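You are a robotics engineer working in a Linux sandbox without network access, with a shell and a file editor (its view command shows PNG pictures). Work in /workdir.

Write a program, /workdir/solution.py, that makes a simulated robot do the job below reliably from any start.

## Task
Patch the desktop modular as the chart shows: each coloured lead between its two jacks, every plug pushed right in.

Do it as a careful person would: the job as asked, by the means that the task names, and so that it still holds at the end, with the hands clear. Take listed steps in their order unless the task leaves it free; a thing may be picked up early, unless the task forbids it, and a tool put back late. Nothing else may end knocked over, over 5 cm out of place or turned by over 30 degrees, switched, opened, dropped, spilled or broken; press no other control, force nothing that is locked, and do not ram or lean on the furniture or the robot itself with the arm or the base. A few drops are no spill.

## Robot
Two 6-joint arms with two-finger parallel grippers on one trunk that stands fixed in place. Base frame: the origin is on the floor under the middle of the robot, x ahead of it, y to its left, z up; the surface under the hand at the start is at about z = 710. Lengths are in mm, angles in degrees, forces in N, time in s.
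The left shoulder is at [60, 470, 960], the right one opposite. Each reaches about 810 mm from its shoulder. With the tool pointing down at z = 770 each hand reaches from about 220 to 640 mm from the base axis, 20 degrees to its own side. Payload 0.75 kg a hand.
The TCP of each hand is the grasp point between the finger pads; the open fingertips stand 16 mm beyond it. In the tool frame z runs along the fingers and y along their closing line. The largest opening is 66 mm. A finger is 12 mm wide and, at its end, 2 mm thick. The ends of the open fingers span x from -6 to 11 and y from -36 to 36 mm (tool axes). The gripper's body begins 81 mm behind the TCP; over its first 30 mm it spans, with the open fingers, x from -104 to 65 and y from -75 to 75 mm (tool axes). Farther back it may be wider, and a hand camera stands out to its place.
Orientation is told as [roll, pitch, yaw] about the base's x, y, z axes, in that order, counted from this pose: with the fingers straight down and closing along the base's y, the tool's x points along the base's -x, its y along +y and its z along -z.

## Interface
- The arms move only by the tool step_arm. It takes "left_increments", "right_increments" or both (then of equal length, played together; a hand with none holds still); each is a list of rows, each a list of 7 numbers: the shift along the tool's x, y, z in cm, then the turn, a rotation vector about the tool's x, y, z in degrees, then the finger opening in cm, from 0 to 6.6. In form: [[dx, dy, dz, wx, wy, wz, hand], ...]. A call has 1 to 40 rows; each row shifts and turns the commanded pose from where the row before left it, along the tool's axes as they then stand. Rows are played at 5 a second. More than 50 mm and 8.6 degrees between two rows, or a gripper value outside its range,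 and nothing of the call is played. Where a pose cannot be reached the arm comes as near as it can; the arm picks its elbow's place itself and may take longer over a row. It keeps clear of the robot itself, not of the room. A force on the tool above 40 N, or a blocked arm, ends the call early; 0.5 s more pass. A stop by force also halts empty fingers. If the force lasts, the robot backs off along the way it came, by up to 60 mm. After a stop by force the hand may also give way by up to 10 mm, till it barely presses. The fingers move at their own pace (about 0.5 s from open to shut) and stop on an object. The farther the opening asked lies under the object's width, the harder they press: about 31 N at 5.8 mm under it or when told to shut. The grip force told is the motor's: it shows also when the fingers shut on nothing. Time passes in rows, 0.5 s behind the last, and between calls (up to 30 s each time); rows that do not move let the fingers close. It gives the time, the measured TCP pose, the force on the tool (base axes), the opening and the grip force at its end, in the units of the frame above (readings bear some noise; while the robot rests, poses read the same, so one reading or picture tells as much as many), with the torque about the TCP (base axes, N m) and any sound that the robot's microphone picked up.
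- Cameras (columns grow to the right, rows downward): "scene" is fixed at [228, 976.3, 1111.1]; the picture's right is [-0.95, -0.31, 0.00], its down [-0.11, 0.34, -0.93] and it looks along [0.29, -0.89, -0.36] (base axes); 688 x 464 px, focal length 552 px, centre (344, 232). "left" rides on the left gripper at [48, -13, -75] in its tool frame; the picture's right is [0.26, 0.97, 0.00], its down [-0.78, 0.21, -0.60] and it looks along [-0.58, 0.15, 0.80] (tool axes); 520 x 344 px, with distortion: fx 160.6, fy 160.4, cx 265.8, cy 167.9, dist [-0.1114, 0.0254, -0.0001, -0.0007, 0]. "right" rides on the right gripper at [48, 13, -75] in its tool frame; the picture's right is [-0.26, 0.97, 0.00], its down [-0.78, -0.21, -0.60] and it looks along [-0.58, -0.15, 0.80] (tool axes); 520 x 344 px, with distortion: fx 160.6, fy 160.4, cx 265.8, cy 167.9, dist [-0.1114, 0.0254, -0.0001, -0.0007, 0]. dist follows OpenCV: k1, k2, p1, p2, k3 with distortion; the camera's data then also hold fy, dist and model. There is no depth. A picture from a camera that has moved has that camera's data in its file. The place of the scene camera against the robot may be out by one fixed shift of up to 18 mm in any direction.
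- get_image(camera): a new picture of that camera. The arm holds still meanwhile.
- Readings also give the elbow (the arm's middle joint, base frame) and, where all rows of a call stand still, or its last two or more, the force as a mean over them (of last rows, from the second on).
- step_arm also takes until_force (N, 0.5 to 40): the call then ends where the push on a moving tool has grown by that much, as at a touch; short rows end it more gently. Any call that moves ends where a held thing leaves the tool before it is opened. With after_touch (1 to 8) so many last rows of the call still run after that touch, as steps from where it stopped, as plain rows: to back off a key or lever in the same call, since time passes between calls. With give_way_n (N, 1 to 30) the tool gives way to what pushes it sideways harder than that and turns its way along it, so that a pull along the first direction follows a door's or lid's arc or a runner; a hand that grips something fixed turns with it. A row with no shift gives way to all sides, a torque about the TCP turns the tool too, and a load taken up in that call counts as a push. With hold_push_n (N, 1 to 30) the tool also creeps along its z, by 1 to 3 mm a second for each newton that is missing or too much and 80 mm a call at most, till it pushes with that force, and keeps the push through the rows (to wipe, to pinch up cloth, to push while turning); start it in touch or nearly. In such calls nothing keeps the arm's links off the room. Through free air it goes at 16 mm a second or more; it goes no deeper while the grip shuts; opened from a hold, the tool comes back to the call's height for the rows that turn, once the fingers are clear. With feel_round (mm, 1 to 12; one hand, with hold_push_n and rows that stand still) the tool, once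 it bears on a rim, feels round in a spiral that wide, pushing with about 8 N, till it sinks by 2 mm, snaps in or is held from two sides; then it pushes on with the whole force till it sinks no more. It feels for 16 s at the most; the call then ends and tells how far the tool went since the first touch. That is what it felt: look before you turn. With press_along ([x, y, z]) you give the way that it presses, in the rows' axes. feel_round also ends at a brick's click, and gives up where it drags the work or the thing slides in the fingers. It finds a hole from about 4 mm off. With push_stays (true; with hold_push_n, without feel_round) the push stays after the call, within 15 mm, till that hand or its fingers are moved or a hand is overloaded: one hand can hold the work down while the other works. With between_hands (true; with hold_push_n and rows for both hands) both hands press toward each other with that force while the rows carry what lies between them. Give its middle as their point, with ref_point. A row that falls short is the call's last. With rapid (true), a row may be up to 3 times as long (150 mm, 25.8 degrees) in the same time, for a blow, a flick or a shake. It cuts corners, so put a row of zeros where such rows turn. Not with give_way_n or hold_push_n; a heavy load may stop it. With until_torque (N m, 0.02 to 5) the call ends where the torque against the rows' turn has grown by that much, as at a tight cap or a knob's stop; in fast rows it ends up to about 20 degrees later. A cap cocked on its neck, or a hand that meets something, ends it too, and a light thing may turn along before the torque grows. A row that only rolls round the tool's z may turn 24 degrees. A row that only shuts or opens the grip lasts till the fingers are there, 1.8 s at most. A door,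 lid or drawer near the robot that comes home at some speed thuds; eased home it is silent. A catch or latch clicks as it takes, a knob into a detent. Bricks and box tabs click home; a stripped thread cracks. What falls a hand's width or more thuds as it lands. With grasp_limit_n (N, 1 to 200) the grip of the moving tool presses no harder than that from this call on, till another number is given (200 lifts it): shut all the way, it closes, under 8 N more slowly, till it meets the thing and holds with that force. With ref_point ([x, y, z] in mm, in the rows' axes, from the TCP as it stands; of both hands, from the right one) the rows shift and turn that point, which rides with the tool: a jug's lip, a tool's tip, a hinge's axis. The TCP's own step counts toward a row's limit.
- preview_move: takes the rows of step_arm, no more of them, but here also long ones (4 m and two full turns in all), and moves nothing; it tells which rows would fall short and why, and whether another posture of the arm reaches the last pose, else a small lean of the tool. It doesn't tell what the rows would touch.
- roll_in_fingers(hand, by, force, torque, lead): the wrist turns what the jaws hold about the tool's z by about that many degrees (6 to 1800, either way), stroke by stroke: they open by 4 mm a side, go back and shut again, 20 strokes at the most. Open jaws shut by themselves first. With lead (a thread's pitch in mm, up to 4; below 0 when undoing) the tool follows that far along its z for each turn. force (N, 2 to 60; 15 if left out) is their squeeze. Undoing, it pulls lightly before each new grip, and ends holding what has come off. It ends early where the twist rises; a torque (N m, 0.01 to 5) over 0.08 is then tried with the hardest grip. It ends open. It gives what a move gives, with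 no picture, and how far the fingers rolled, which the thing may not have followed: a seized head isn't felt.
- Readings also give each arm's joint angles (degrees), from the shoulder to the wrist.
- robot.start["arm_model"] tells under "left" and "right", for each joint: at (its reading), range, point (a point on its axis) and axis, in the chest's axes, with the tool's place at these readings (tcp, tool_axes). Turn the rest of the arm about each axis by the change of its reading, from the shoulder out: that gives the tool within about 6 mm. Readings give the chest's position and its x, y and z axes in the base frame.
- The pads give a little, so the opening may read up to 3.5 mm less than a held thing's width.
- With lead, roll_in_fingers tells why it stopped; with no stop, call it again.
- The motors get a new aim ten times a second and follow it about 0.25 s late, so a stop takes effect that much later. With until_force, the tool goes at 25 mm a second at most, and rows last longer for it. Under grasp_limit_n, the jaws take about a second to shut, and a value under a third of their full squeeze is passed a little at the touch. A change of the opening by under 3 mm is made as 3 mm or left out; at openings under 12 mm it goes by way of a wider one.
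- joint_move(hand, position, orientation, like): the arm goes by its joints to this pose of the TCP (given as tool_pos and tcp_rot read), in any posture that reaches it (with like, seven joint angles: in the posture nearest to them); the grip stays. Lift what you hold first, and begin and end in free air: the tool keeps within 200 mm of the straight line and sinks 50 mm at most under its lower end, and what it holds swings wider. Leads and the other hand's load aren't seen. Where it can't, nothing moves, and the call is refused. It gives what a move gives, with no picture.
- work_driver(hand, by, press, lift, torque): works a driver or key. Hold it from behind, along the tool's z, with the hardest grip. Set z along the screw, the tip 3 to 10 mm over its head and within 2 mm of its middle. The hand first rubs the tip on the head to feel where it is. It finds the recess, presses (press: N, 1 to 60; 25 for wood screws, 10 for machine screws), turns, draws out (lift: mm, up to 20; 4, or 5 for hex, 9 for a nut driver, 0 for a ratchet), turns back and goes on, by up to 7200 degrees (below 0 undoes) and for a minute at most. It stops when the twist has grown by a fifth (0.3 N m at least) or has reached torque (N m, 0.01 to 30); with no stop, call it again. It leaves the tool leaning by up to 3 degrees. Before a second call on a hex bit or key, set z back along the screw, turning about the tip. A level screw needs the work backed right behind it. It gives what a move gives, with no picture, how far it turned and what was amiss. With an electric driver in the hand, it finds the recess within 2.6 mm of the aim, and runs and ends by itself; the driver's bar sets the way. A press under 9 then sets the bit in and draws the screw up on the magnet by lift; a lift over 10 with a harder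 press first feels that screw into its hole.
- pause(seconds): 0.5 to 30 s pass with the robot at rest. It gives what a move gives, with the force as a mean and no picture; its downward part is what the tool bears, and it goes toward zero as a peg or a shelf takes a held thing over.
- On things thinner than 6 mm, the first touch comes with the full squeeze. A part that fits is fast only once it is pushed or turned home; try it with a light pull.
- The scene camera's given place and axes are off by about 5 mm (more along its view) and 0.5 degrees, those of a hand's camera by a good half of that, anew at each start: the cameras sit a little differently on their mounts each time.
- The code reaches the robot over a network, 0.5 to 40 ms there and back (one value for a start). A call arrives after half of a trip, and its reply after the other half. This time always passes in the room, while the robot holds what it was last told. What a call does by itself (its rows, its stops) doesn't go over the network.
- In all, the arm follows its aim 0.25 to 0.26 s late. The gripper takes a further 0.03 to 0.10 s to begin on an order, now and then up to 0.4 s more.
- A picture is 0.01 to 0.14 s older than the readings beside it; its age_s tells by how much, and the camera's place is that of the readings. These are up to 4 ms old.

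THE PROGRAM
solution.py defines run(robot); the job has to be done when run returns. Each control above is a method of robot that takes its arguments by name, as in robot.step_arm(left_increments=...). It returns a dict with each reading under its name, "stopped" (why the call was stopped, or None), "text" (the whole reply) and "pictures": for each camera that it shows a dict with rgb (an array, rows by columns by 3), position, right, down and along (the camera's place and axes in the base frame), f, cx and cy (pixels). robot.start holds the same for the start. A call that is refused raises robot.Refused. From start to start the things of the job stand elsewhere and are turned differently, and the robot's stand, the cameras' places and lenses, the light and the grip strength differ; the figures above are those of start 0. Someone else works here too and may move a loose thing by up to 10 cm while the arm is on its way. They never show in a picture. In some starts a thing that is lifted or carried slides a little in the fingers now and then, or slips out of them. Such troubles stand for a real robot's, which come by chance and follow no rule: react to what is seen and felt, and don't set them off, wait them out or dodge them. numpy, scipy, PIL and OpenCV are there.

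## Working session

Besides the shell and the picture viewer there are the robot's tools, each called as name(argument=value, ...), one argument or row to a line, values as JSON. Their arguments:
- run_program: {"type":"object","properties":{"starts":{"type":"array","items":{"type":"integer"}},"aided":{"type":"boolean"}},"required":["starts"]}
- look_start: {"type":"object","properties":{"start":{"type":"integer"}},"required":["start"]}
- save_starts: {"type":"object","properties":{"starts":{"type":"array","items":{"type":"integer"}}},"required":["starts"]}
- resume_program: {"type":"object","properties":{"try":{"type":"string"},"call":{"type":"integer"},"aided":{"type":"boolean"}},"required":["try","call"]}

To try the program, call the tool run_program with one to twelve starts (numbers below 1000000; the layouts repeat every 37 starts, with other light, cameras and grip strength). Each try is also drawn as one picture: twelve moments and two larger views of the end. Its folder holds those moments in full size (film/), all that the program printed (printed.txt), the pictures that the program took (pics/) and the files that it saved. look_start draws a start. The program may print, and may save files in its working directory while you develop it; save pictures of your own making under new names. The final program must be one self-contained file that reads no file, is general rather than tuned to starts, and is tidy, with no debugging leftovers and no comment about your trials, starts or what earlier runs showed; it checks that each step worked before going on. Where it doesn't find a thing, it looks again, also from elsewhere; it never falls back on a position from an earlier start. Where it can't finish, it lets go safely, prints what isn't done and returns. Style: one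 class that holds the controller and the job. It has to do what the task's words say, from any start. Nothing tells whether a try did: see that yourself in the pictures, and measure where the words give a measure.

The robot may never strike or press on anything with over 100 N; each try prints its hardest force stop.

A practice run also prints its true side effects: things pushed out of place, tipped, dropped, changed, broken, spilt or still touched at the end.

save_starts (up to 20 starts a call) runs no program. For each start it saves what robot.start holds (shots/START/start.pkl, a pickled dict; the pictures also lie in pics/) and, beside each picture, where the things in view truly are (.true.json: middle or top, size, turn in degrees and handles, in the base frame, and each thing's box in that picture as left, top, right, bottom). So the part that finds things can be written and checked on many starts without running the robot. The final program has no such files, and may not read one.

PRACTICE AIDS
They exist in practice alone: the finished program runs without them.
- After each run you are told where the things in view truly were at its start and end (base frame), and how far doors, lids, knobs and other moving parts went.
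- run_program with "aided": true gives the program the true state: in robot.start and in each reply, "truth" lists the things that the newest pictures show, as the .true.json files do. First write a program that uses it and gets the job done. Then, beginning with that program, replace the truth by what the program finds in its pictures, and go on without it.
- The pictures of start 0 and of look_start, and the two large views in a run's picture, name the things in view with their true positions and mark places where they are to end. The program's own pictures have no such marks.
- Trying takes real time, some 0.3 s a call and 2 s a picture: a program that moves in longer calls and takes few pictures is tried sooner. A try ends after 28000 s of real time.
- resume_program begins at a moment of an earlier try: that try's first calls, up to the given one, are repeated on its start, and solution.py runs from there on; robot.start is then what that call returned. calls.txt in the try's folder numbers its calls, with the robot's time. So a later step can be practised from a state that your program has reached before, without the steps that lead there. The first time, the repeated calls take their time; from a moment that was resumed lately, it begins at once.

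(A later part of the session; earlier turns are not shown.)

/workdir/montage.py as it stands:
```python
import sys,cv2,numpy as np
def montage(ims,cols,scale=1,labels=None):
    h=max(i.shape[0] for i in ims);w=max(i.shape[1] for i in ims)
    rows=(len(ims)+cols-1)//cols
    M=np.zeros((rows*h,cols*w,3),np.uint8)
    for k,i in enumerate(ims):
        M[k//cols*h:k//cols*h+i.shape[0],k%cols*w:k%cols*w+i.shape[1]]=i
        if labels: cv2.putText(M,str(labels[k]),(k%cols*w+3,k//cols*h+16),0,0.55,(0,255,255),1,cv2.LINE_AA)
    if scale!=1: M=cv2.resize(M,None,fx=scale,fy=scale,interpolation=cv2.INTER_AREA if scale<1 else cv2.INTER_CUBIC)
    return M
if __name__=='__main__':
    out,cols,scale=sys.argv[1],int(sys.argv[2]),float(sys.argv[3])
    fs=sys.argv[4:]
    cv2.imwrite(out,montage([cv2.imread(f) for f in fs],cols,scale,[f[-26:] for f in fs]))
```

View /workdir/v/a.png

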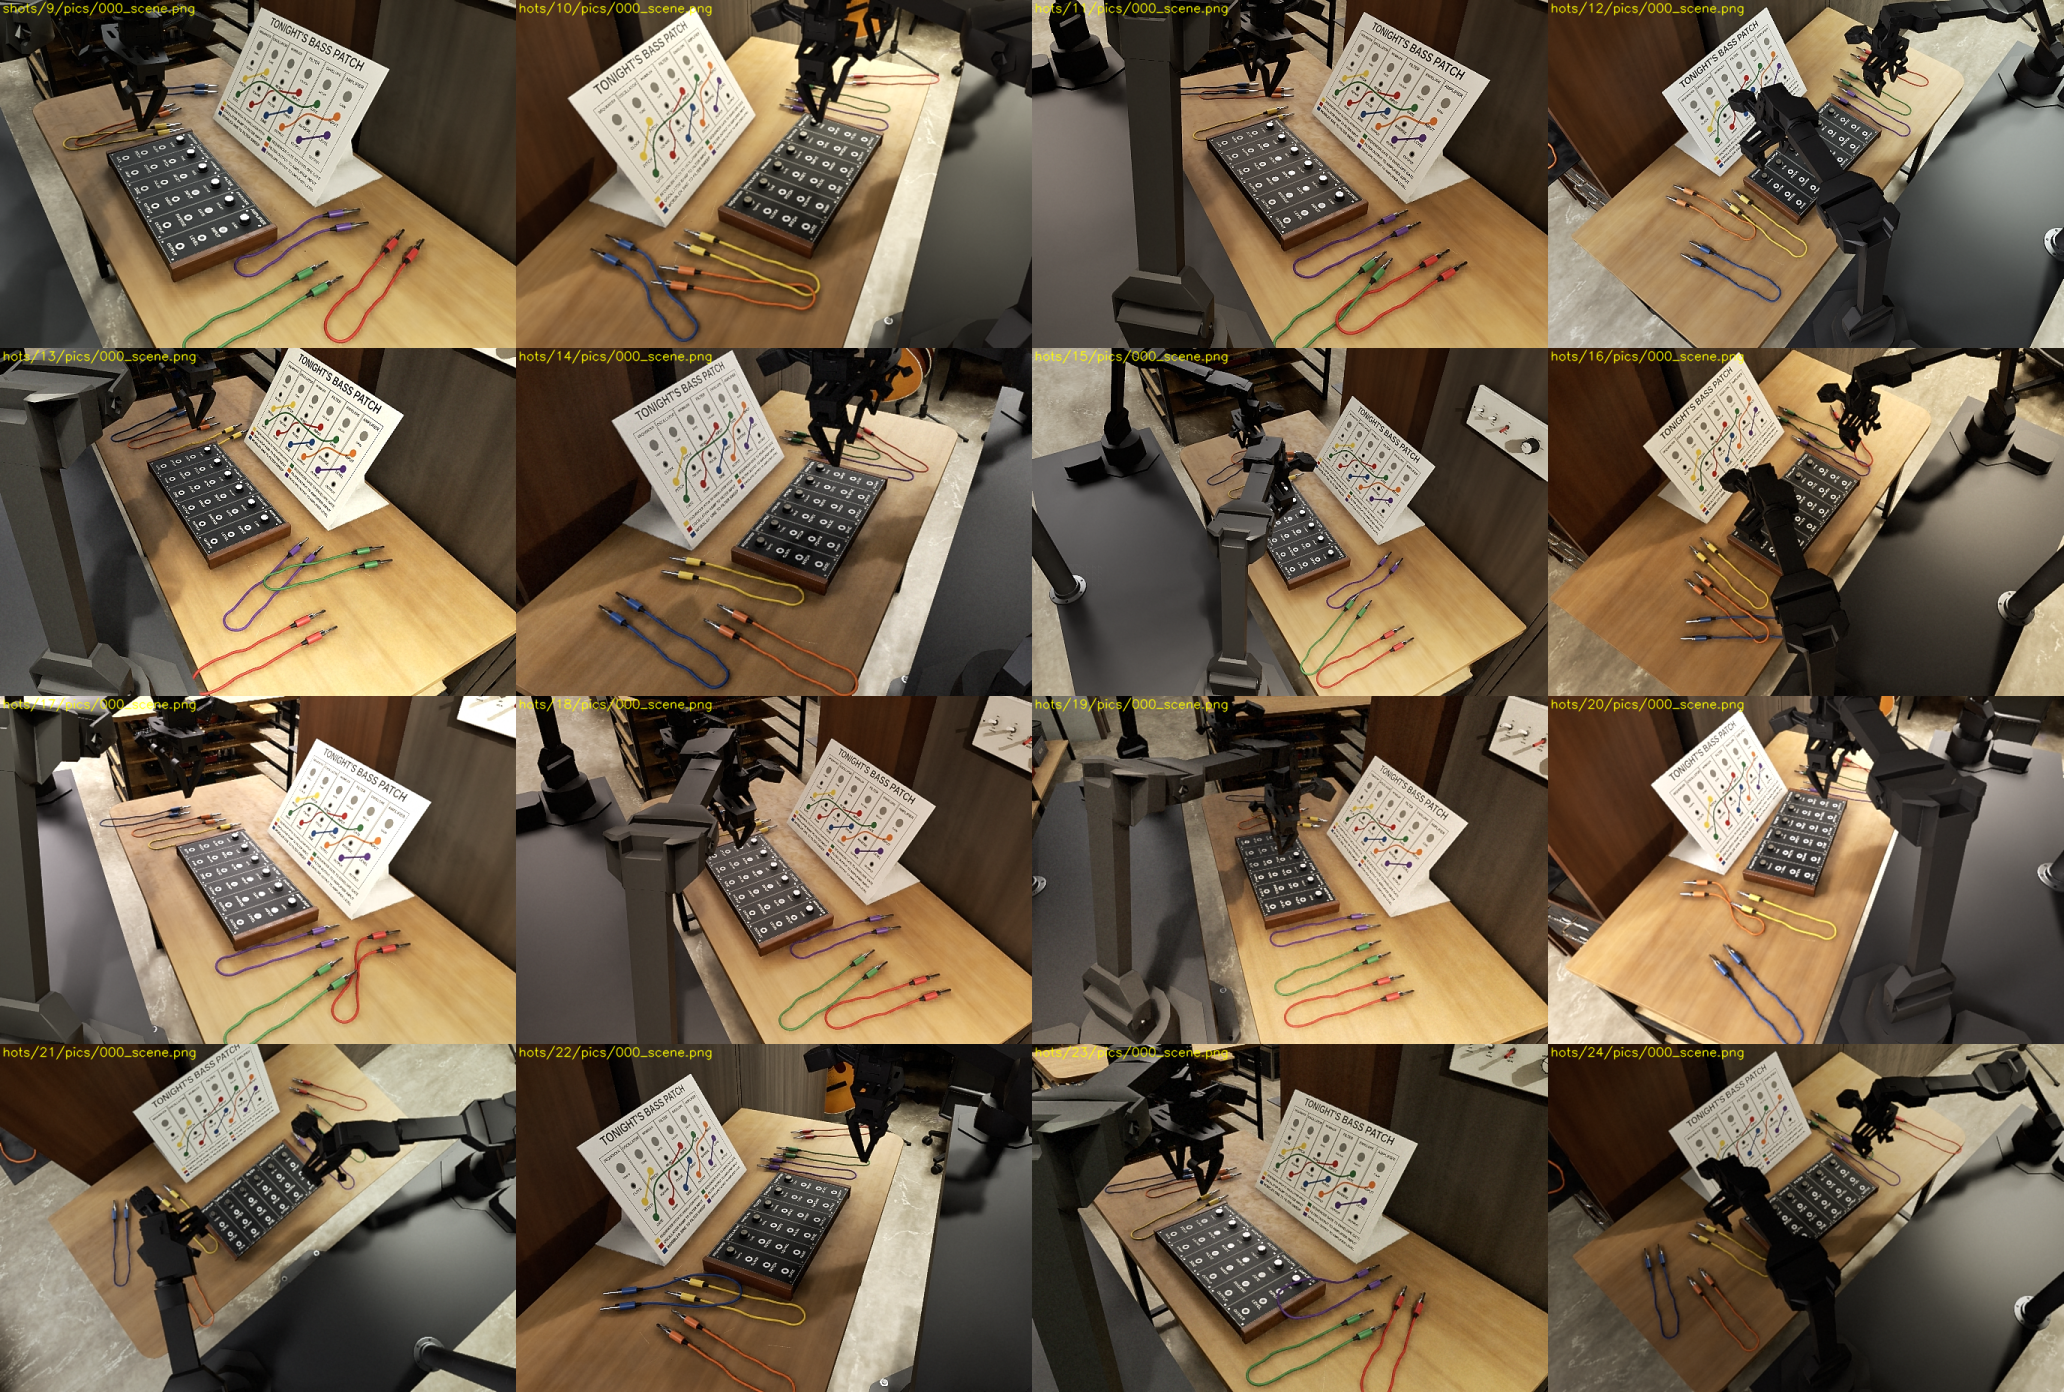

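View /workdir/v/b.png

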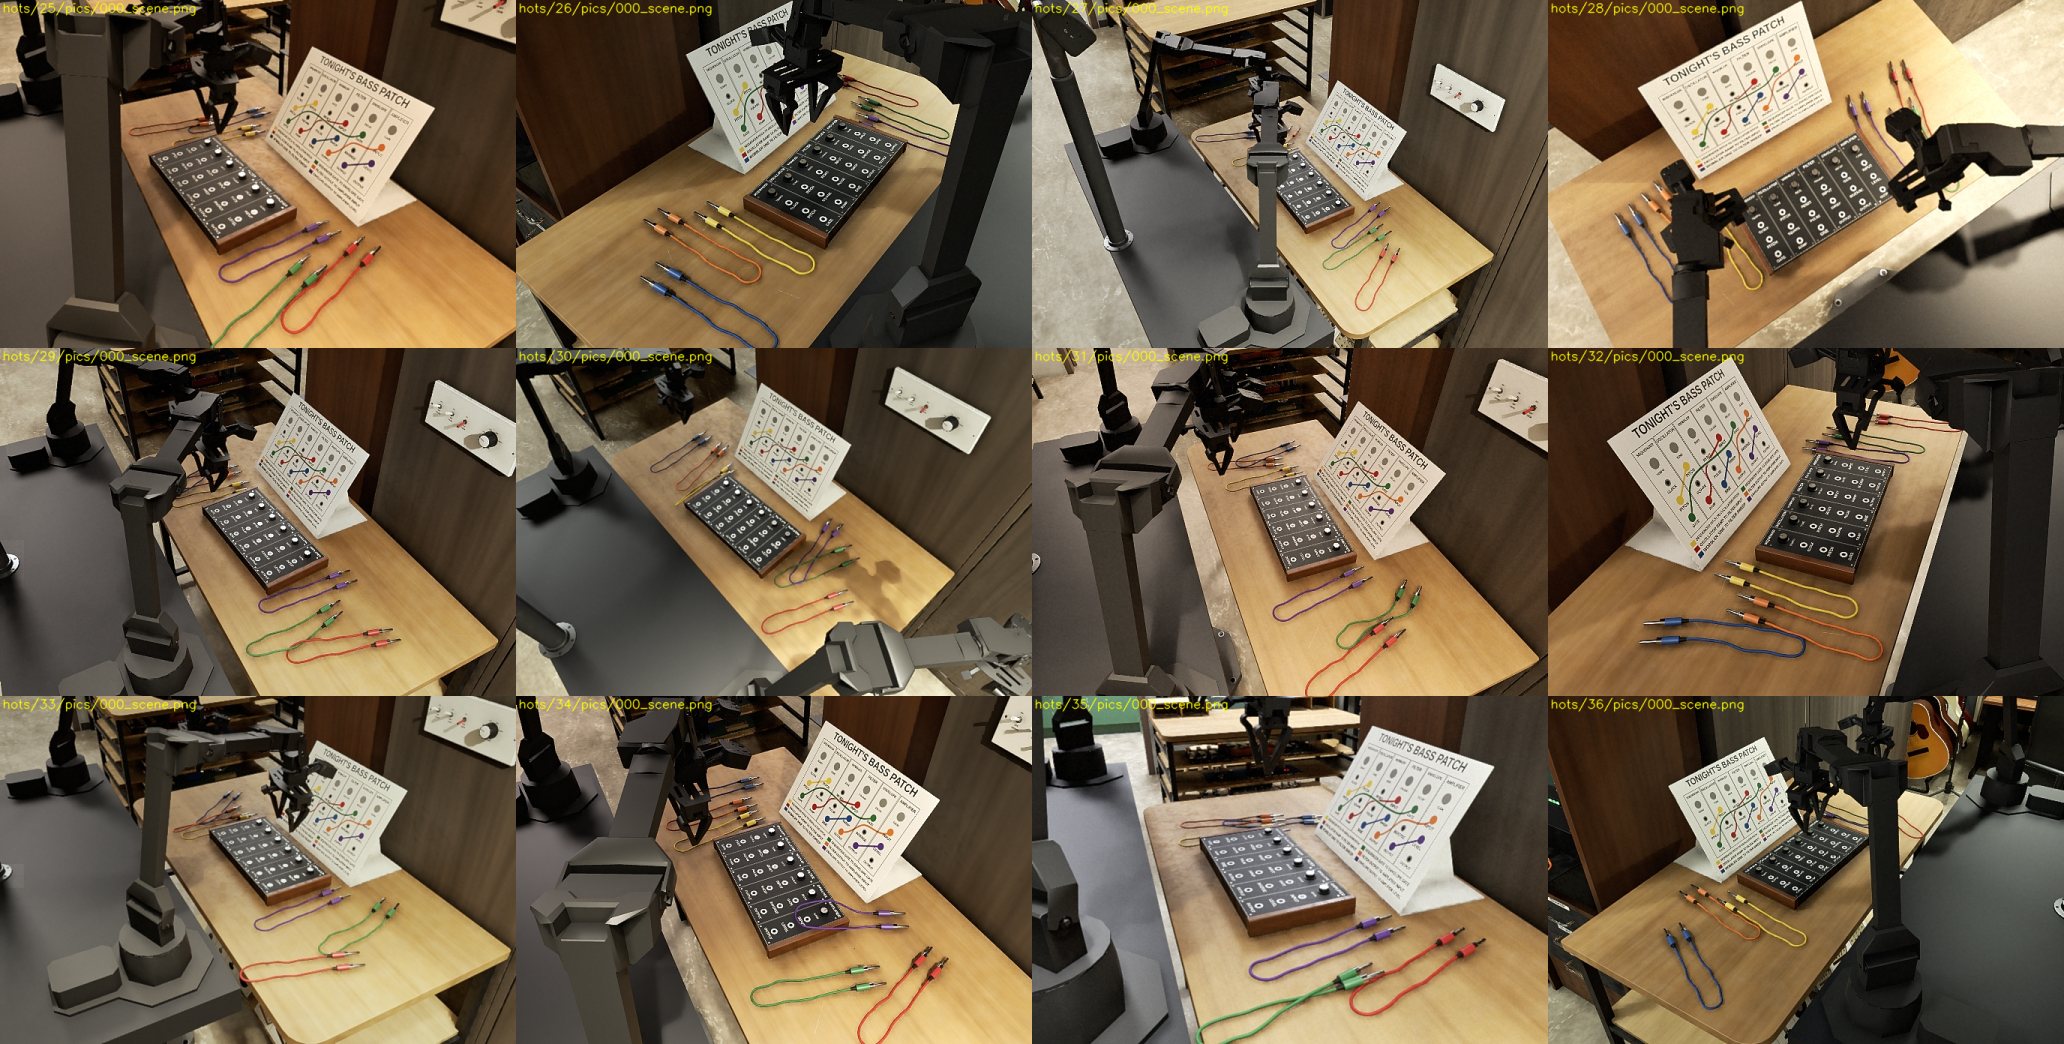

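```bash
cd /workdir; cat > solution.py <<'E'
import numpy as np, pickle, time
from scipy.spatial.transform import Rotation as Rot
R0=np.diag([-1.,1,-1])
def rot(rpy): return Rot.from_euler('xyz',rpy,degrees=True).as_matrix()@R0
def run(robot):
    print([k for k in dir(robot) if not k.startswith('_')])
    s=robot.start
    print(s.keys())
    log=[]
    def show(tag,r):
        print(tag,r['time_s'],r['stopped'],r['left_tool_pos'],r['left_tcp_rot'],r['left_ft_force'],r['left_opening'],r['left_finger_force'],list(r.get('pictures',{}).keys()))
    r=robot.step_arm(left_increments=[[0,0,0,0,0,0,6.6]]); show('still',r); print(r.keys()); print(r['text'])
    for i in range(3):
        r=robot.step_arm(left_increments=[[0,0,0,0,0,0,6.6]]); show('still',r)
    r=robot.step_arm(left_increments=[[0,-3,1,0,0,0,6.6]]*5); show('move',r)
    for i in range(2):
        r=robot.step_arm(left_increments=[[0,0,0,0,0,0,6.6]]); show('still',r)
    for i in range(6):
        r=robot.step_arm(left_increments=[[0.1,0,0,0,0,0,6.6]]); show('x1mm',r)
    for i in range(6):
        r=robot.step_arm(left_increments=[[-0.1,0,0,0,0,0,6.6]]); show('-x1mm',r)
    for i in range(6):
        r=robot.step_arm(left_increments=[[0,0.1,0,0,0,0,6.6]]); show('y1mm',r)
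    for i in range(6):
        r=robot.step_arm(left_increments=[[0,-0.1,0,0,0,0,6.6]]); show('-y1mm',r)
    r=robot.get_image(camera='left'); print(r.keys()); print(r['text']); print({k:v for k,v in r['pictures']['left'].items() if k!='rgb'})
    print(r.get('truth'))
    r=robot.preview_move(left_increments=[[0,0,0,0,90,0,6.6]]); print(r)
    r=robot.pause(seconds=0.5); show('pause',r)
E
```

```text
(no output)
```

run_program(
  starts=[0],
  aided=true,
)

```text
start 0: the program ran to its end; ended at 24 s after 34 calls; force stops 0; side effects: none; picture: runs/003_start0/film.png
truly, at the start (base frame, mm): blue patch lead middle [465.0, 554.0, 713.0]; blue patch plug middle [608.0, 513.0, 717.0], turned -114.0 degrees; blue patch plug middle [591.0, 476.0, 717.0], turned -114.0 degrees; orange patch lead middle [545.0, 336.0, 713.0]; orange patch plug middle [674.0, 366.0, 717.0], turned -63.0 degrees; orange patch plug middle [692.0, 330.0, 717.0], turned -63.0 degrees; yellow patch lead middle [448.0, 278.0, 713.0]; yellow patch plug middle [580.0, 308.0, 717.0], turned -66.0 degrees; yellow patch plug middle [597.0, 272.0, 717.0], turned -65.0 degrees; purple patch lead middle [427.0, -234.0, 713.0]; purple patch plug middle [567.0, -187.0, 717.0], turned -79.0 degrees; purple patch plug middle [575.0, -226.0, 717.0], turned -79.0 degrees; green patch lead middle [550.0, -201.0, 715.0]; green patch plug middle [690.0, -226.0, 717.0], turned -101.0 degrees; red patch lead middle [461.0, -348.0, 713.0]; red patch plug middle [604.0, -385.0, 717.0], turned -112.0 degrees
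truly, at the end (base frame, mm): blue patch lead middle [465.0, 554.0, 713.0]; blue patch plug middle [608.0, 513.0, 717.0], turned -114.0 degrees; blue patch plug middle [591.0, 476.0, 717.0], turned -114.0 degrees; orange patch lead middle [545.0, 336.0, 713.0]; orange patch plug middle [674.0, 366.0, 717.0], turned -63.0 degrees; orange patch plug middle [692.0, 330.0, 717.0], turned -63.0 degrees; yellow patch lead middle [448.0, 278.0, 713.0]; yellow patch plug middle [580.0, 308.0, 717.0], turned -66.0 degrees; yellow patch plug middle [597.0, 272.0, 717.0], turned -65.0 degrees; purple patch lead middle [427.0, -234.0, 713.0]; purple patch plug middle [567.0, -187.0, 717.0], turned -79.0 degrees; purple patch plug middle [575.0, -226.0, 717.0], turned -79.0 degrees; green patch lead middle [550.0, -201.0, 715.0]; green patch plug middle [690.0, -226.0, 717.0], turned -101.0 degrees; red patch lead middle [461.0, -348.0, 713.0]; red patch plug middle [604.0, -385.0, 717.0], turned -112.0 degrees
tch plug', 'centre': [608.0, 513.0, 717.0], 'size': [14.0, 14.0, 80.0], 'yaw': -114.0, 'tilt': 90, 'foot_top_z': [710.0, 724.0]}, {'name': 'blue patch plug', 'centre': [591.0, 476.0, 717.0], 'size': [14.0, 14.0, 80.0], 'yaw': -114.0, 'tilt': 90, 'foot_top_z': [710.0, 724.0]}, {'name': 'orange patch lead', 'centre': [545.0, 336.0, 713.0], 'corners': [[657.0, 313.0, 717.0], [639.0, 348.0, 717.0], [450.0, 358.0, 712.0], [449.0, 329.0, 712.0]], 'top_z': 717.0}, {'name': 'orange patch plug', 'centre': [674.0, 366.0, 717.0], 'size': [14.0, 14.0, 80.0], 'yaw': -63.0, 'tilt': 90, 'foot_top_z': [710.0, 724.0]}, {'name': 'orange patch plug', 'centre': [692.0, 330.0, 717.0], 'size': [14.0, 14.0, 80.0], 'yaw': -63.0, 'tilt': 90, 'foot_top_z': [710.0, 724.0]}, {'name': 'yellow patch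 lead', 'centre': [448.0, 278.0, 713.0], 'corners': [[562.0, 256.0, 717.0], [545.0, 292.0, 717.0], [354.0, 303.0, 712.0], [351.0, 275.0, 712.0]], 'top_z': 717.0}, {'name': 'yellow patch plug', 'centre': [580.0, 308.0, 717.0], 'size': [14.0, 14.0, 80.0], 'yaw': -66.0, 'tilt': 91, 'foot_top_z': [710.0, 725.0]}, {'name': 'yellow patch plug', 'centre': [597.0, 272.0, 717.0], 'size': [14.0, 14.0, 80.0], 'yaw': -65.0, 'tilt': 90, 'foot_top_z': [710.0, 724.0]}, {'name': 'purple patch lead', 'centre': [427.0, -234.0, 713.0], 'corners': [[337.0, -268.0, 712.0], [536.0, -233.0, 717.0], [529.0, -194.0, 717.0], [331.0, -235.0, 712.0]], 'top_z': 717.0}, {'name': 'purple patch plug', 'centre': [567.0, -187.0, 717.0], 'size': [14.0, 14.0, 80.0], 'yaw': -79.0, 'tilt': 90, 'foot_top_z': [710.0, 724.0]}, {'name': 'purple patch plug', 'centre': [575.0, -226.0, 717.0], 'size': [14.0, 14.0, 80.0], 'yaw': -79.0, 'tilt': 90, 'foot_top_z': [710.0, 724.0]}, {'name': 'green patch lead', 'centre': [550.0, -201.0, 715.0], 'corners': [[652.0, -219.0, 717.0], [659.0, -180.0, 717.0], [466.0, -179.0, 714.0], [463.0, -224.0, 719.0]], 'top_z': 719.0}, {'name': 'green patch plug', 'centre': [690.0, -226.0, 717.0], 'size': [14.0, 14.0, 80.0], 'yaw': -101.0, 'tilt': 90, 'foot_top_z': [710.0, 724.0]}, {'name': 'red patch lead', 'centre': [461.0, -348.0, 713.0], 'corners': [[553.0, -408.0, 717.0], [568.0, -371.0, 717.0], [382.0, -301.0, 712.0], [368.0, -328.0, 712.0]], 'top_z': 717.0}, {'name': 'red patch plug', 'centre': [604.0, -385.0, 717.0], 'size': [14.0, 14.0, 80.0], 'yaw': -112.0, 'tilt': 90, 'foot_top_z': [710.0, 724.0]}], 'pictures': {}}
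pause 23.6 None [442.6, 103.9, 910.7] [0.5, 0.2, 0.0] [-9.3, 9.5, -1.8] 66.1 0.0 []
```

```bash
cd /workdir; ls runs/003_start0 runs/003_start0/*/; cut -c1-420 runs/003_start0/printed.txt; head -8 runs/003_start0/calls.txt | cut -c1-300
```

```text
runs/003_start0:
calls.txt
film
film.png
pics
printed.txt
solution.py

runs/003_start0/film/:
00_0s.png
01_0s.png
02_5s.png
03_5s.png
04_11s.png
05_11s.png
06_16s.png
07_16s.png
08_22s.png
09_22s.png
10_24s.png
11_24s.png

runs/003_start0/pics/:
000_left.json
000_left.png
000_right.json
000_right.png
000_scene.json
000_scene.png
036_left.json
036_left.png
['Refused', 'start']
dict_keys(['stopped', 'text', 'time_s', 'left_tool_pos', 'left_tcp_rot', 'left_ft_force', 'left_ft_torque', 'left_opening', 'left_finger_force', 'left_joint angles', 'left_elbow', 'right_tool_pos', 'right_tcp_rot', 'right_ft_force', 'right_ft_torque', 'right_opening', 'right_finger_force', 'right_joint angles', 'right_elbow', 'chest position', 'chest axes', 'truth', 'pictures', 'arm_model'])
still 0.7 None [441.9, 251.0, 960.2] [0.4, 0.5, -0.1] [5.8, -2.5, 1.7] 66.1 0.2 []
dict_keys(['stopped', 'text', 'time_s', 'left_tool_pos', 'left_tcp_rot', 'left_ft_force', 'left_mean force', 'left_ft_torque', 'left_opening', 'left_finger_force', 'left_joint angles', 'left_elbow', 'right_tool_pos', 'right_tcp_rot', 'right_ft_force', 'right_mean force', 'right_ft_torque', 'right_opening', 'right_finger_force', 'right_joint angles', 'right_elbow', "left joints allow a turn about the tool's z of", 'ch
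time_s: 0.7
left_tool_pos: [441.9, 251.0, 960.2]
left_tcp_rot: [0.4, 0.5, -0.1]
left_ft_force: [5.8, -2.5, 1.7]
left_mean force: [2.73, -1.87, 1.65]
left_ft_torque: [0.15, 0.24, 0.02]
left_opening: 66.1
left_finger_force: 0.2
left_joint angles: [29.9, 18.2, 0.0, 84.7, -0.1, 77.8, 29.7]
left_elbow: [190.0, 395.1, 1226.0]
right_tool_pos: [333.2, -113.5, 1046.1]
right_tcp_rot: [-0.7, 0.7, 0.3]
right_ft_force: [1.4, 0.3, 1.1]
right_mean force: [0.36, 0.53, 0.51]
right_ft_torque: [0.14, 0.04, -0.01]
right_opening: 66.1
right_finger_force: 0.1
right_joint angles: [52.5, 18.9, 0.0, 67.1, 0.1, 95.1, 52.1]
right_elbow: [152.9, -348.0, 1225.0]
left joints allow a turn about the tool's z of: [200.0, -140.0]
chest position: [-0.0, 0.1, 960.1]
chest axes: [[1.0, 0.0, 0.0], [0.0, 1.0, 0.0], [0.0, 0.0, 1.0]]
still 1.4 None [441.9, 251.1, 960.1] [0.4, 0.5, -0.1] [5.7, -2.8, 1.3] 66.1 0.1 []
still 2.1 None [441.8, 251.1, 960.0] [0.4, 0.6, -0.1] [5.3, -2.9, 2.3] 66.1 0.1 []
still 2.8 None [441.8, 251.1, 960.0] [0.4, 0.6, -0.1] [5.5, -3.2, 2.1] 66.1 0.1 []
move 4.3 None [439.2, 102.5, 910.1] [0.5, 0.2, -0.4] [-9.9, 9.2, -1.2] 66.1 0.2 []
still 5.0 None [440.0, 101.8, 910.4] [0.4, 0.1, -0.3] [-10.1, 9.9, -1.8] 66.1 0.1 []
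still 5.7 None [440.1, 101.8, 910.4] [0.4, 0.1, -0.3] [-9.9, 9.6, -0.7] 66.1 0.1 []
x1mm 6.5 None [440.1, 101.7, 910.4] [0.4, 0.1, -0.3] [-7.0, 6.7, -0.4] 66.1 0.1 []
x1mm 7.2 None [440.1, 101.7, 910.4] [0.4, 0.1, -0.2] [-4.2, 4.4, -0.5] 66.1 0.0 []
x1mm 7.8 None [439.6, 102.3, 909.5] [0.5, 0.2, -0.1] [4.2, -3.5, 2.2] 66.1 0.0 []
x1mm 8.6 None [438.8, 102.7, 908.6] [0.6, 0.4, 0.0] [5.3, -4.3, 0.7] 66.1 0.0 []
x1mm 9.3 None [438.5, 102.4, 908.6] [0.7, 0.4, 0.0] [-0.6, 0.7, 0.6] 66.1 0.1 []
x1mm 10.0 None [436.9, 102.9, 906.4] [0.9, 0.6, 0.0] [7.0, -5.5, 0.4] 66.1 0.0 []
-x1mm 10.7 None [436.8, 102.8, 906.3] [0.9, 0.6, 0.0] [6.6, -5.7, 0.8] 66.1 0.0 []
-x1mm 11.4 None [436.8, 102.8, 906.3] [0.9, 0.6, 0.0] [2.7, -3.1, 0.5] 66.1 0.0 []
-x1mm 12.1 None [436.8, 102.8, 906.3] [0.9, 0.6, 0.0] [-2.4, 2.5, -1.8] 66.1 0.0 []
-x1mm 12.8 None [437.6, 101.9, 908.4] [0.7, 0.4, 0.0] [-8.9, 7.9, -2.4] 66.1 0.1 []
-x1mm 13.5 None [438.8, 101.1, 910.9] [0.5, 0.2, -0.1] [-10.0, 9.9, -1.8] 66.1 0.1 []
-x1mm 14.2 None [439.0, 101.2, 911.0] [0.5, 0.2, -0.1] [-9.8, 9.7, -0.7] 66.1 0.0 []
y1mm 14.9 None [440.4, 101.7, 911.0] [0.5, 0.2, -0.1] [-10.2, 9.2, -1.6] 66.1 0.1 []
y1mm 15.6 None [440.8, 102.2, 911.0] [0.5, 0.2, -0.1] [-4.9, 3.6, -0.1] 66.1 0.0 []
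y1mm 16.3 None [441.3, 103.1, 910.8] [0.5, 0.3, 0.0] [2.5, -4.0, 2.1] 66.1 0.0 []
y1mm 17.0 None [440.8, 104.0, 909.3] [0.7, 0.5, -0.1] [4.5, -4.9, 1.8] 66.1 0.1 []
y1mm 17.7 None [440.8, 105.7, 907.5] [0.9, 0.6, 0.0] [6.1, -6.4, 2.0] 66.1 0.0 []
y1mm 18.4 None [440.2, 106.4, 905.6] [1.0, 0.7, 0.0] [7.4, -7.0, 1.3] 66.1 0.1 []
-y1mm 19.1 None [440.1, 106.5, 905.4] [1.0, 0.7, 0.0] [-0.9, -0.5, -1.2] 66.1 0.1 []
-y1mm 19.8 None [440.3, 106.2, 905.8] [0.9, 0.7, 0.0] [-6.6, 6.3, -2.5] 66.1 0.1 []
-y1mm 20.5 None [440.4, 106.2, 905.9] [0.9, 0.7, 0.0] [-6.3, 5.2, -2.9] 66.1 0.0 []
-y1mm 21.2 None [441.3, 105.2, 908.0] [0.7, 0.5, 0.0] [-8.2, 8.0, -1.4] 66.1 0.0 []
-y1mm 21.9 None [442.5, 104.0, 910.7] [0.5, 0.2, 0.0] [-9.6, 10.8, -1.1] 66.1 0.0 []
-y1mm 22.6 None [442.5, 104.0, 910.7] [0.5, 0.2, 0.0] [-10.2, 9.8, -1.0] 66.1 0.0 []
dict_keys(['stopped', 'text', 'taken', 'truth', 'pictures'])
taken
{'position': array([393.9,  90.4, 985.3]), 'right': array([-0.2564,  0.9665,  0.0092]), 'down': array([0.7781, 0.2008, 0.5952]), 'along': array([ 0.5735,  0.1597, -0.8035]), 'f': 160.6, 'cx': 265.8, 'cy': 167.9, 'fy': 160.4, 'dist': array([-1.114e-01,  2.540e-02, -1.000e-04, -7.000e-04,  0.000e+00]), 'model': 'radial', 'age_s': 0.018}
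[{'name': 'blue patch lead', 'centre': [465.0, 554.0, 713.0], 'corners': [[556.0, 492.0, 717.0], [572.0, 528.0, 717.0], [385.0, 609.0, 712.0], [373.0, 582.0, 712.0]], 'top_z': 717.0}, {'name': 'blue patch plug', 'centre': [608.0, 513.0, 717.0], 'size': [14.0, 14.0, 80.0], 'yaw': -114.0, 'tilt': 90, 'foot_top_z': [710.0, 724.0]}, {'name': 'blue patch plug', 'centre': [591.0, 476.0, 717.0], 'size': [14.0, 14.0, 80.0], 
{'stopped': None, 'text': 'left hand would fall short: row 1 (row 1: the arm is stretched; short by 2.0 mm and 67.0 degrees; no clear posture reaches the last pose from here)', 'left hand would fall short': 'row 1 (row 1: the arm is stretched; short by 2.0 mm and 67.0 degrees; no clear posture reaches the last pose from here)', 'truth': [{'name': 'blue patch lead', 'centre': [465.0, 554.0, 713.0], 'corners': [[556.0,
pause 23.6 None [442.6, 103.9, 910.7] [0.5, 0.2, 0.0] [-9.3, 9.5, -1.8] 66.1 0.0 []
1 0.7 s step_arm
2 1.4 s step_arm
3 2.1 s step_arm
4 2.8 s step_arm
5 4.3 s step_arm
6 5.0 s step_arm
7 5.7 s step_arm
8 6.5 s step_arm
```

View /workdir/runs/003_start0/film.png

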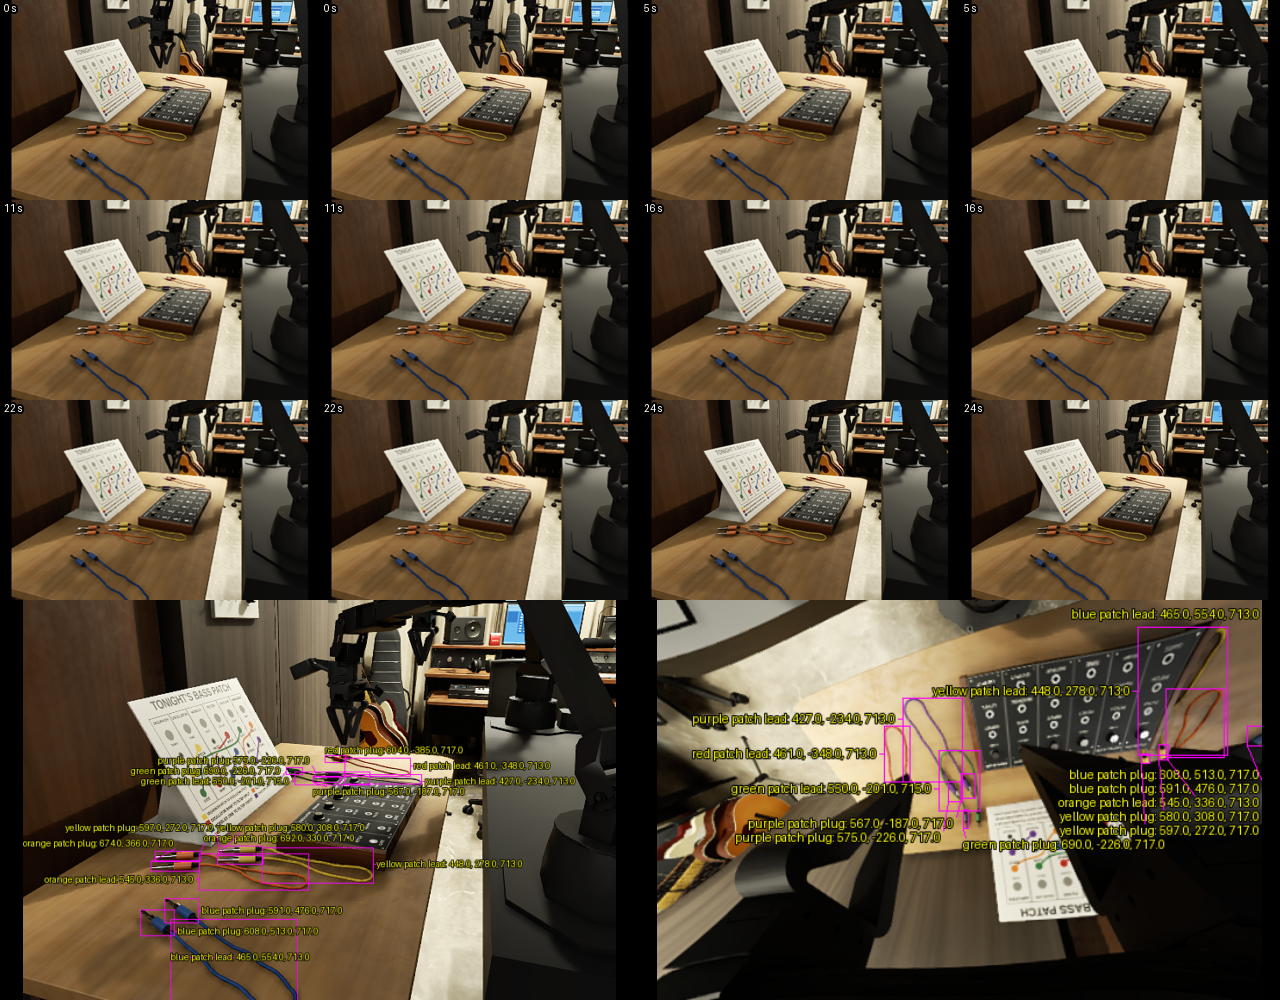

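```bash
cd /workdir; python3 montage.py v/a.png 1 3 runs/003_start0/pics/036_left.png; python3 montage.py v/b.png 4 1 shots/{1..8}/pics/000_left.png shots/{1..8}/pics/000_right.png; python3 - <<'E'
import pickle,numpy as np
from scipy.spatial.transform import Rotation as Rot
R0=np.diag([-1.,1,-1])
for s in range(0,37,3):
    st=pickle.load(open(f'shots/{s}/start.pkl','rb'))
    for h in ('left','right'):
        p=st['pictures'][h]
        R=Rot.from_euler('xyz',st[h+'_tcp_rot'],degrees=True).as_matrix()@R0
        print(s,h,st[h+'_tool_pos'],np.round(R.T@(p['position']-st[h+'_tool_pos']),1),np.round(R.T@p['along'],3),np.round(R.T@p['right'],3),p['f'],p['fy'],p['cx'],p['cy'],p['dist'][:2],p['rgb'].shape, st['arm_model'][h]['point'][1])
E
```

```text
0 left [441.6, 251.2, 960.3] [ 49.1 -12.3 -73.9] [-0.578  0.152  0.802] [0.256 0.967 0.001] 160.6 160.4 265.8 167.9 [-0.1114  0.0254] (344, 520, 3) [60.0, 470.0, 0.0]
0 right [333.2, -113.5, 1046.1] [ 47.9  12.9 -74.5] [-0.577 -0.153  0.802] [-0.255  0.967  0.   ] 160.6 160.4 265.8 167.9 [-0.1114  0.0254] (344, 520, 3) [60.0, -470.0, 0.0]
3 left [355.0, 219.6, 975.6] [ 48.5 -12.2 -74.4] [-0.578  0.153  0.802] [0.256 0.967 0.   ] 160.6 160.4 265.8 167.9 [-0.1114  0.0254] (344, 520, 3) [60.0, 470.0, 0.0]
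3 right [390.2, -143.9, 952.6] [ 48.2  12.6 -74.7] [-0.578 -0.154  0.801] [-0.257  0.966 -0.   ] 160.6 160.4 265.8 167.9 [-0.1114  0.0254] (344, 520, 3) [60.0, -470.0, 0.0]
6 left [381.2, 253.5, 1021.0] [ 48.7 -13.3 -74. ] [-0.576  0.153  0.803] [ 0.256  0.967 -0.001] 160.6 160.4 265.8 167.9 [-0.1114  0.0254] (344, 520, 3) [60.0, 470.0, 0.0]
6 right [388.6, -148.5, 968.3] [ 48.1  12.9 -74.5] [-0.576 -0.151  0.803] [-0.256  0.967 -0.001] 160.6 160.4 265.8 167.9 [-0.1114  0.0254] (344, 520, 3) [60.0, -470.0, 0.0]
9 left [321.4, 145.4, 1017.8] [ 47.3 -12.6 -74.5] [-0.578  0.151  0.802] [0.254 0.967 0.001] 160.6 160.4 265.8 167.9 [-0.1114  0.0254] (344, 520, 3) [60.0, 470.0, 0.0]
9 right [328.9, -128.2, 1009.0] [ 48.6  12.4 -74.1] [-0.577 -0.155  0.802] [-0.258  0.966  0.001] 160.6 160.4 265.8 167.9 [-0.1114  0.0254] (344, 520, 3) [60.0, -470.0, 0.0]
12 left [425.6, 316.8, 1015.1] [ 47.2 -12.6 -74.3] [-0.577  0.152  0.802] [0.255 0.967 0.001] 160.6 160.4 265.8 167.9 [-0.1114  0.0254] (344, 520, 3) [60.0, 470.0, 0.0]
12 right [350.5, -34.5, 993.4] [ 48.2  12.7 -74.3] [-0.578 -0.154  0.801] [-0.258  0.966 -0.001] 160.6 160.4 265.8 167.9 [-0.1114  0.0254] (344, 520, 3) [60.0, -470.0, 0.0]
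15 left [380.6, 169.5, 954.2] [ 47.5 -13.1 -74.3] [-0.578  0.153  0.801] [0.256 0.967 0.001] 160.6 160.4 265.8 167.9 [-0.1114  0.0254] (344, 520, 3) [60.0, 470.0, 0.0]
15 right [335.3, -107.7, 975.1] [ 48.5  12.7 -74.6] [-0.58  -0.153  0.8  ] [-0.255  0.967  0.001] 160.6 160.4 265.8 167.9 [-0.1114  0.0254] (344, 520, 3) [60.0, -470.0, 0.0]
18 left [319.5, 150.5, 1009.8] [ 49.1 -13.2 -74.5] [-0.576  0.153  0.803] [ 0.256  0.967 -0.001] 160.6 160.4 265.8 167.9 [-0.1114  0.0254] (344, 520, 3) [60.0, 470.0, 0.0]
18 right [341.9, -85.4, 993.9] [ 48.2  13.1 -74.4] [-0.576 -0.151  0.803] [-0.255  0.967 -0.001] 160.6 160.4 265.8 167.9 [-0.1114  0.0254] (344, 520, 3) [60.0, -470.0, 0.0]
21 left [398.6, 317.0, 1049.4] [ 47.8 -11.7 -74.3] [-0.576  0.153  0.803] [ 0.257  0.966 -0.   ] 160.6 160.4 265.8 167.9 [-0.1114  0.0254] (344, 520, 3) [60.0, 470.0, 0.0]
21 right [345.0, -69.8, 1010.6] [ 48.   12.4 -74.2] [-0.576 -0.153  0.803] [-0.255  0.967  0.001] 160.6 160.4 265.8 167.9 [-0.1114  0.0254] (344, 520, 3) [60.0, -470.0, 0.0]
24 left [439.4, 358.8, 988.6] [ 48.5 -13.2 -74.2] [-0.577  0.154  0.802] [ 0.256  0.967 -0.001] 160.6 160.4 265.8 167.9 [-0.1114  0.0254] (344, 520, 3) [60.0, 470.0, 0.0]
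24 right [351.8, -24.8, 990.2] [ 48.   12.7 -74.5] [-0.576 -0.153  0.803] [-0.257  0.967 -0.   ] 160.6 160.4 265.8 167.9 [-0.1114  0.0254] (344, 520, 3) [60.0, -470.0, 0.0]
27 left [436.2, 229.6, 970.4] [ 47.4 -12.9 -74.7] [-0.577  0.153  0.802] [ 0.256  0.967 -0.001] 160.6 160.4 265.8 167.9 [-0.1114  0.0254] (344, 520, 3) [60.0, 470.0, 0.0]
27 right [279.5, -71.0, 1052.2] [ 48.6  12.3 -74.5] [-0.577 -0.153  0.802] [-0.257  0.966 -0.   ] 160.6 160.4 265.8 167.9 [-0.1114  0.0254] (344, 520, 3) [60.0, -470.0, 0.0]
30 left [415.9, 347.9, 994.5] [ 47.6 -12.6 -73.9] [-0.577  0.153  0.802] [0.256 0.967 0.   ] 160.6 160.4 265.8 167.9 [-0.1114  0.0254] (344, 520, 3) [60.0, 470.0, 0.0]
30 right [456.8, -710.9, 924.7] [ 48.4  12.5 -74.3] [-0.578 -0.152  0.802] [-0.255  0.967 -0.   ] 160.6 160.4 265.8 167.9 [-0.1114  0.0254] (344, 520, 3) [60.0, -470.0, 0.0]
33 left [390.4, 145.4, 962.5] [ 48.5 -13.5 -74.4] [-0.577  0.152  0.803] [0.255 0.967 0.001] 160.6 160.4 265.8 167.9 [-0.1114  0.0254] (344, 520, 3) [60.0, 470.0, 0.0]
33 right [450.9, -300.8, 969.9] [ 48.2  13.2 -74.1] [-0.578 -0.153  0.802] [-0.256  0.967  0.   ] 160.6 160.4 265.8 167.9 [-0.1114  0.0254] (344, 520, 3) [60.0, -470.0, 0.0]
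36 left [381.9, 167.7, 979.4] [ 47.9 -13.5 -74.5] [-0.577  0.154  0.802] [ 0.257  0.966 -0.   ] 160.6 160.4 265.8 167.9 [-0.1114  0.0254] (344, 520, 3) [60.0, 470.0, 0.0]
36 right [379.6, -172.0, 978.4] [ 48.3  12.9 -74.7] [-0.577 -0.153  0.802] [-0.257  0.967  0.   ] 160.6 160.4 265.8 167.9 [-0.1114  0.0254] (344, 520, 3) [60.0, -470.0, 0.0]
```

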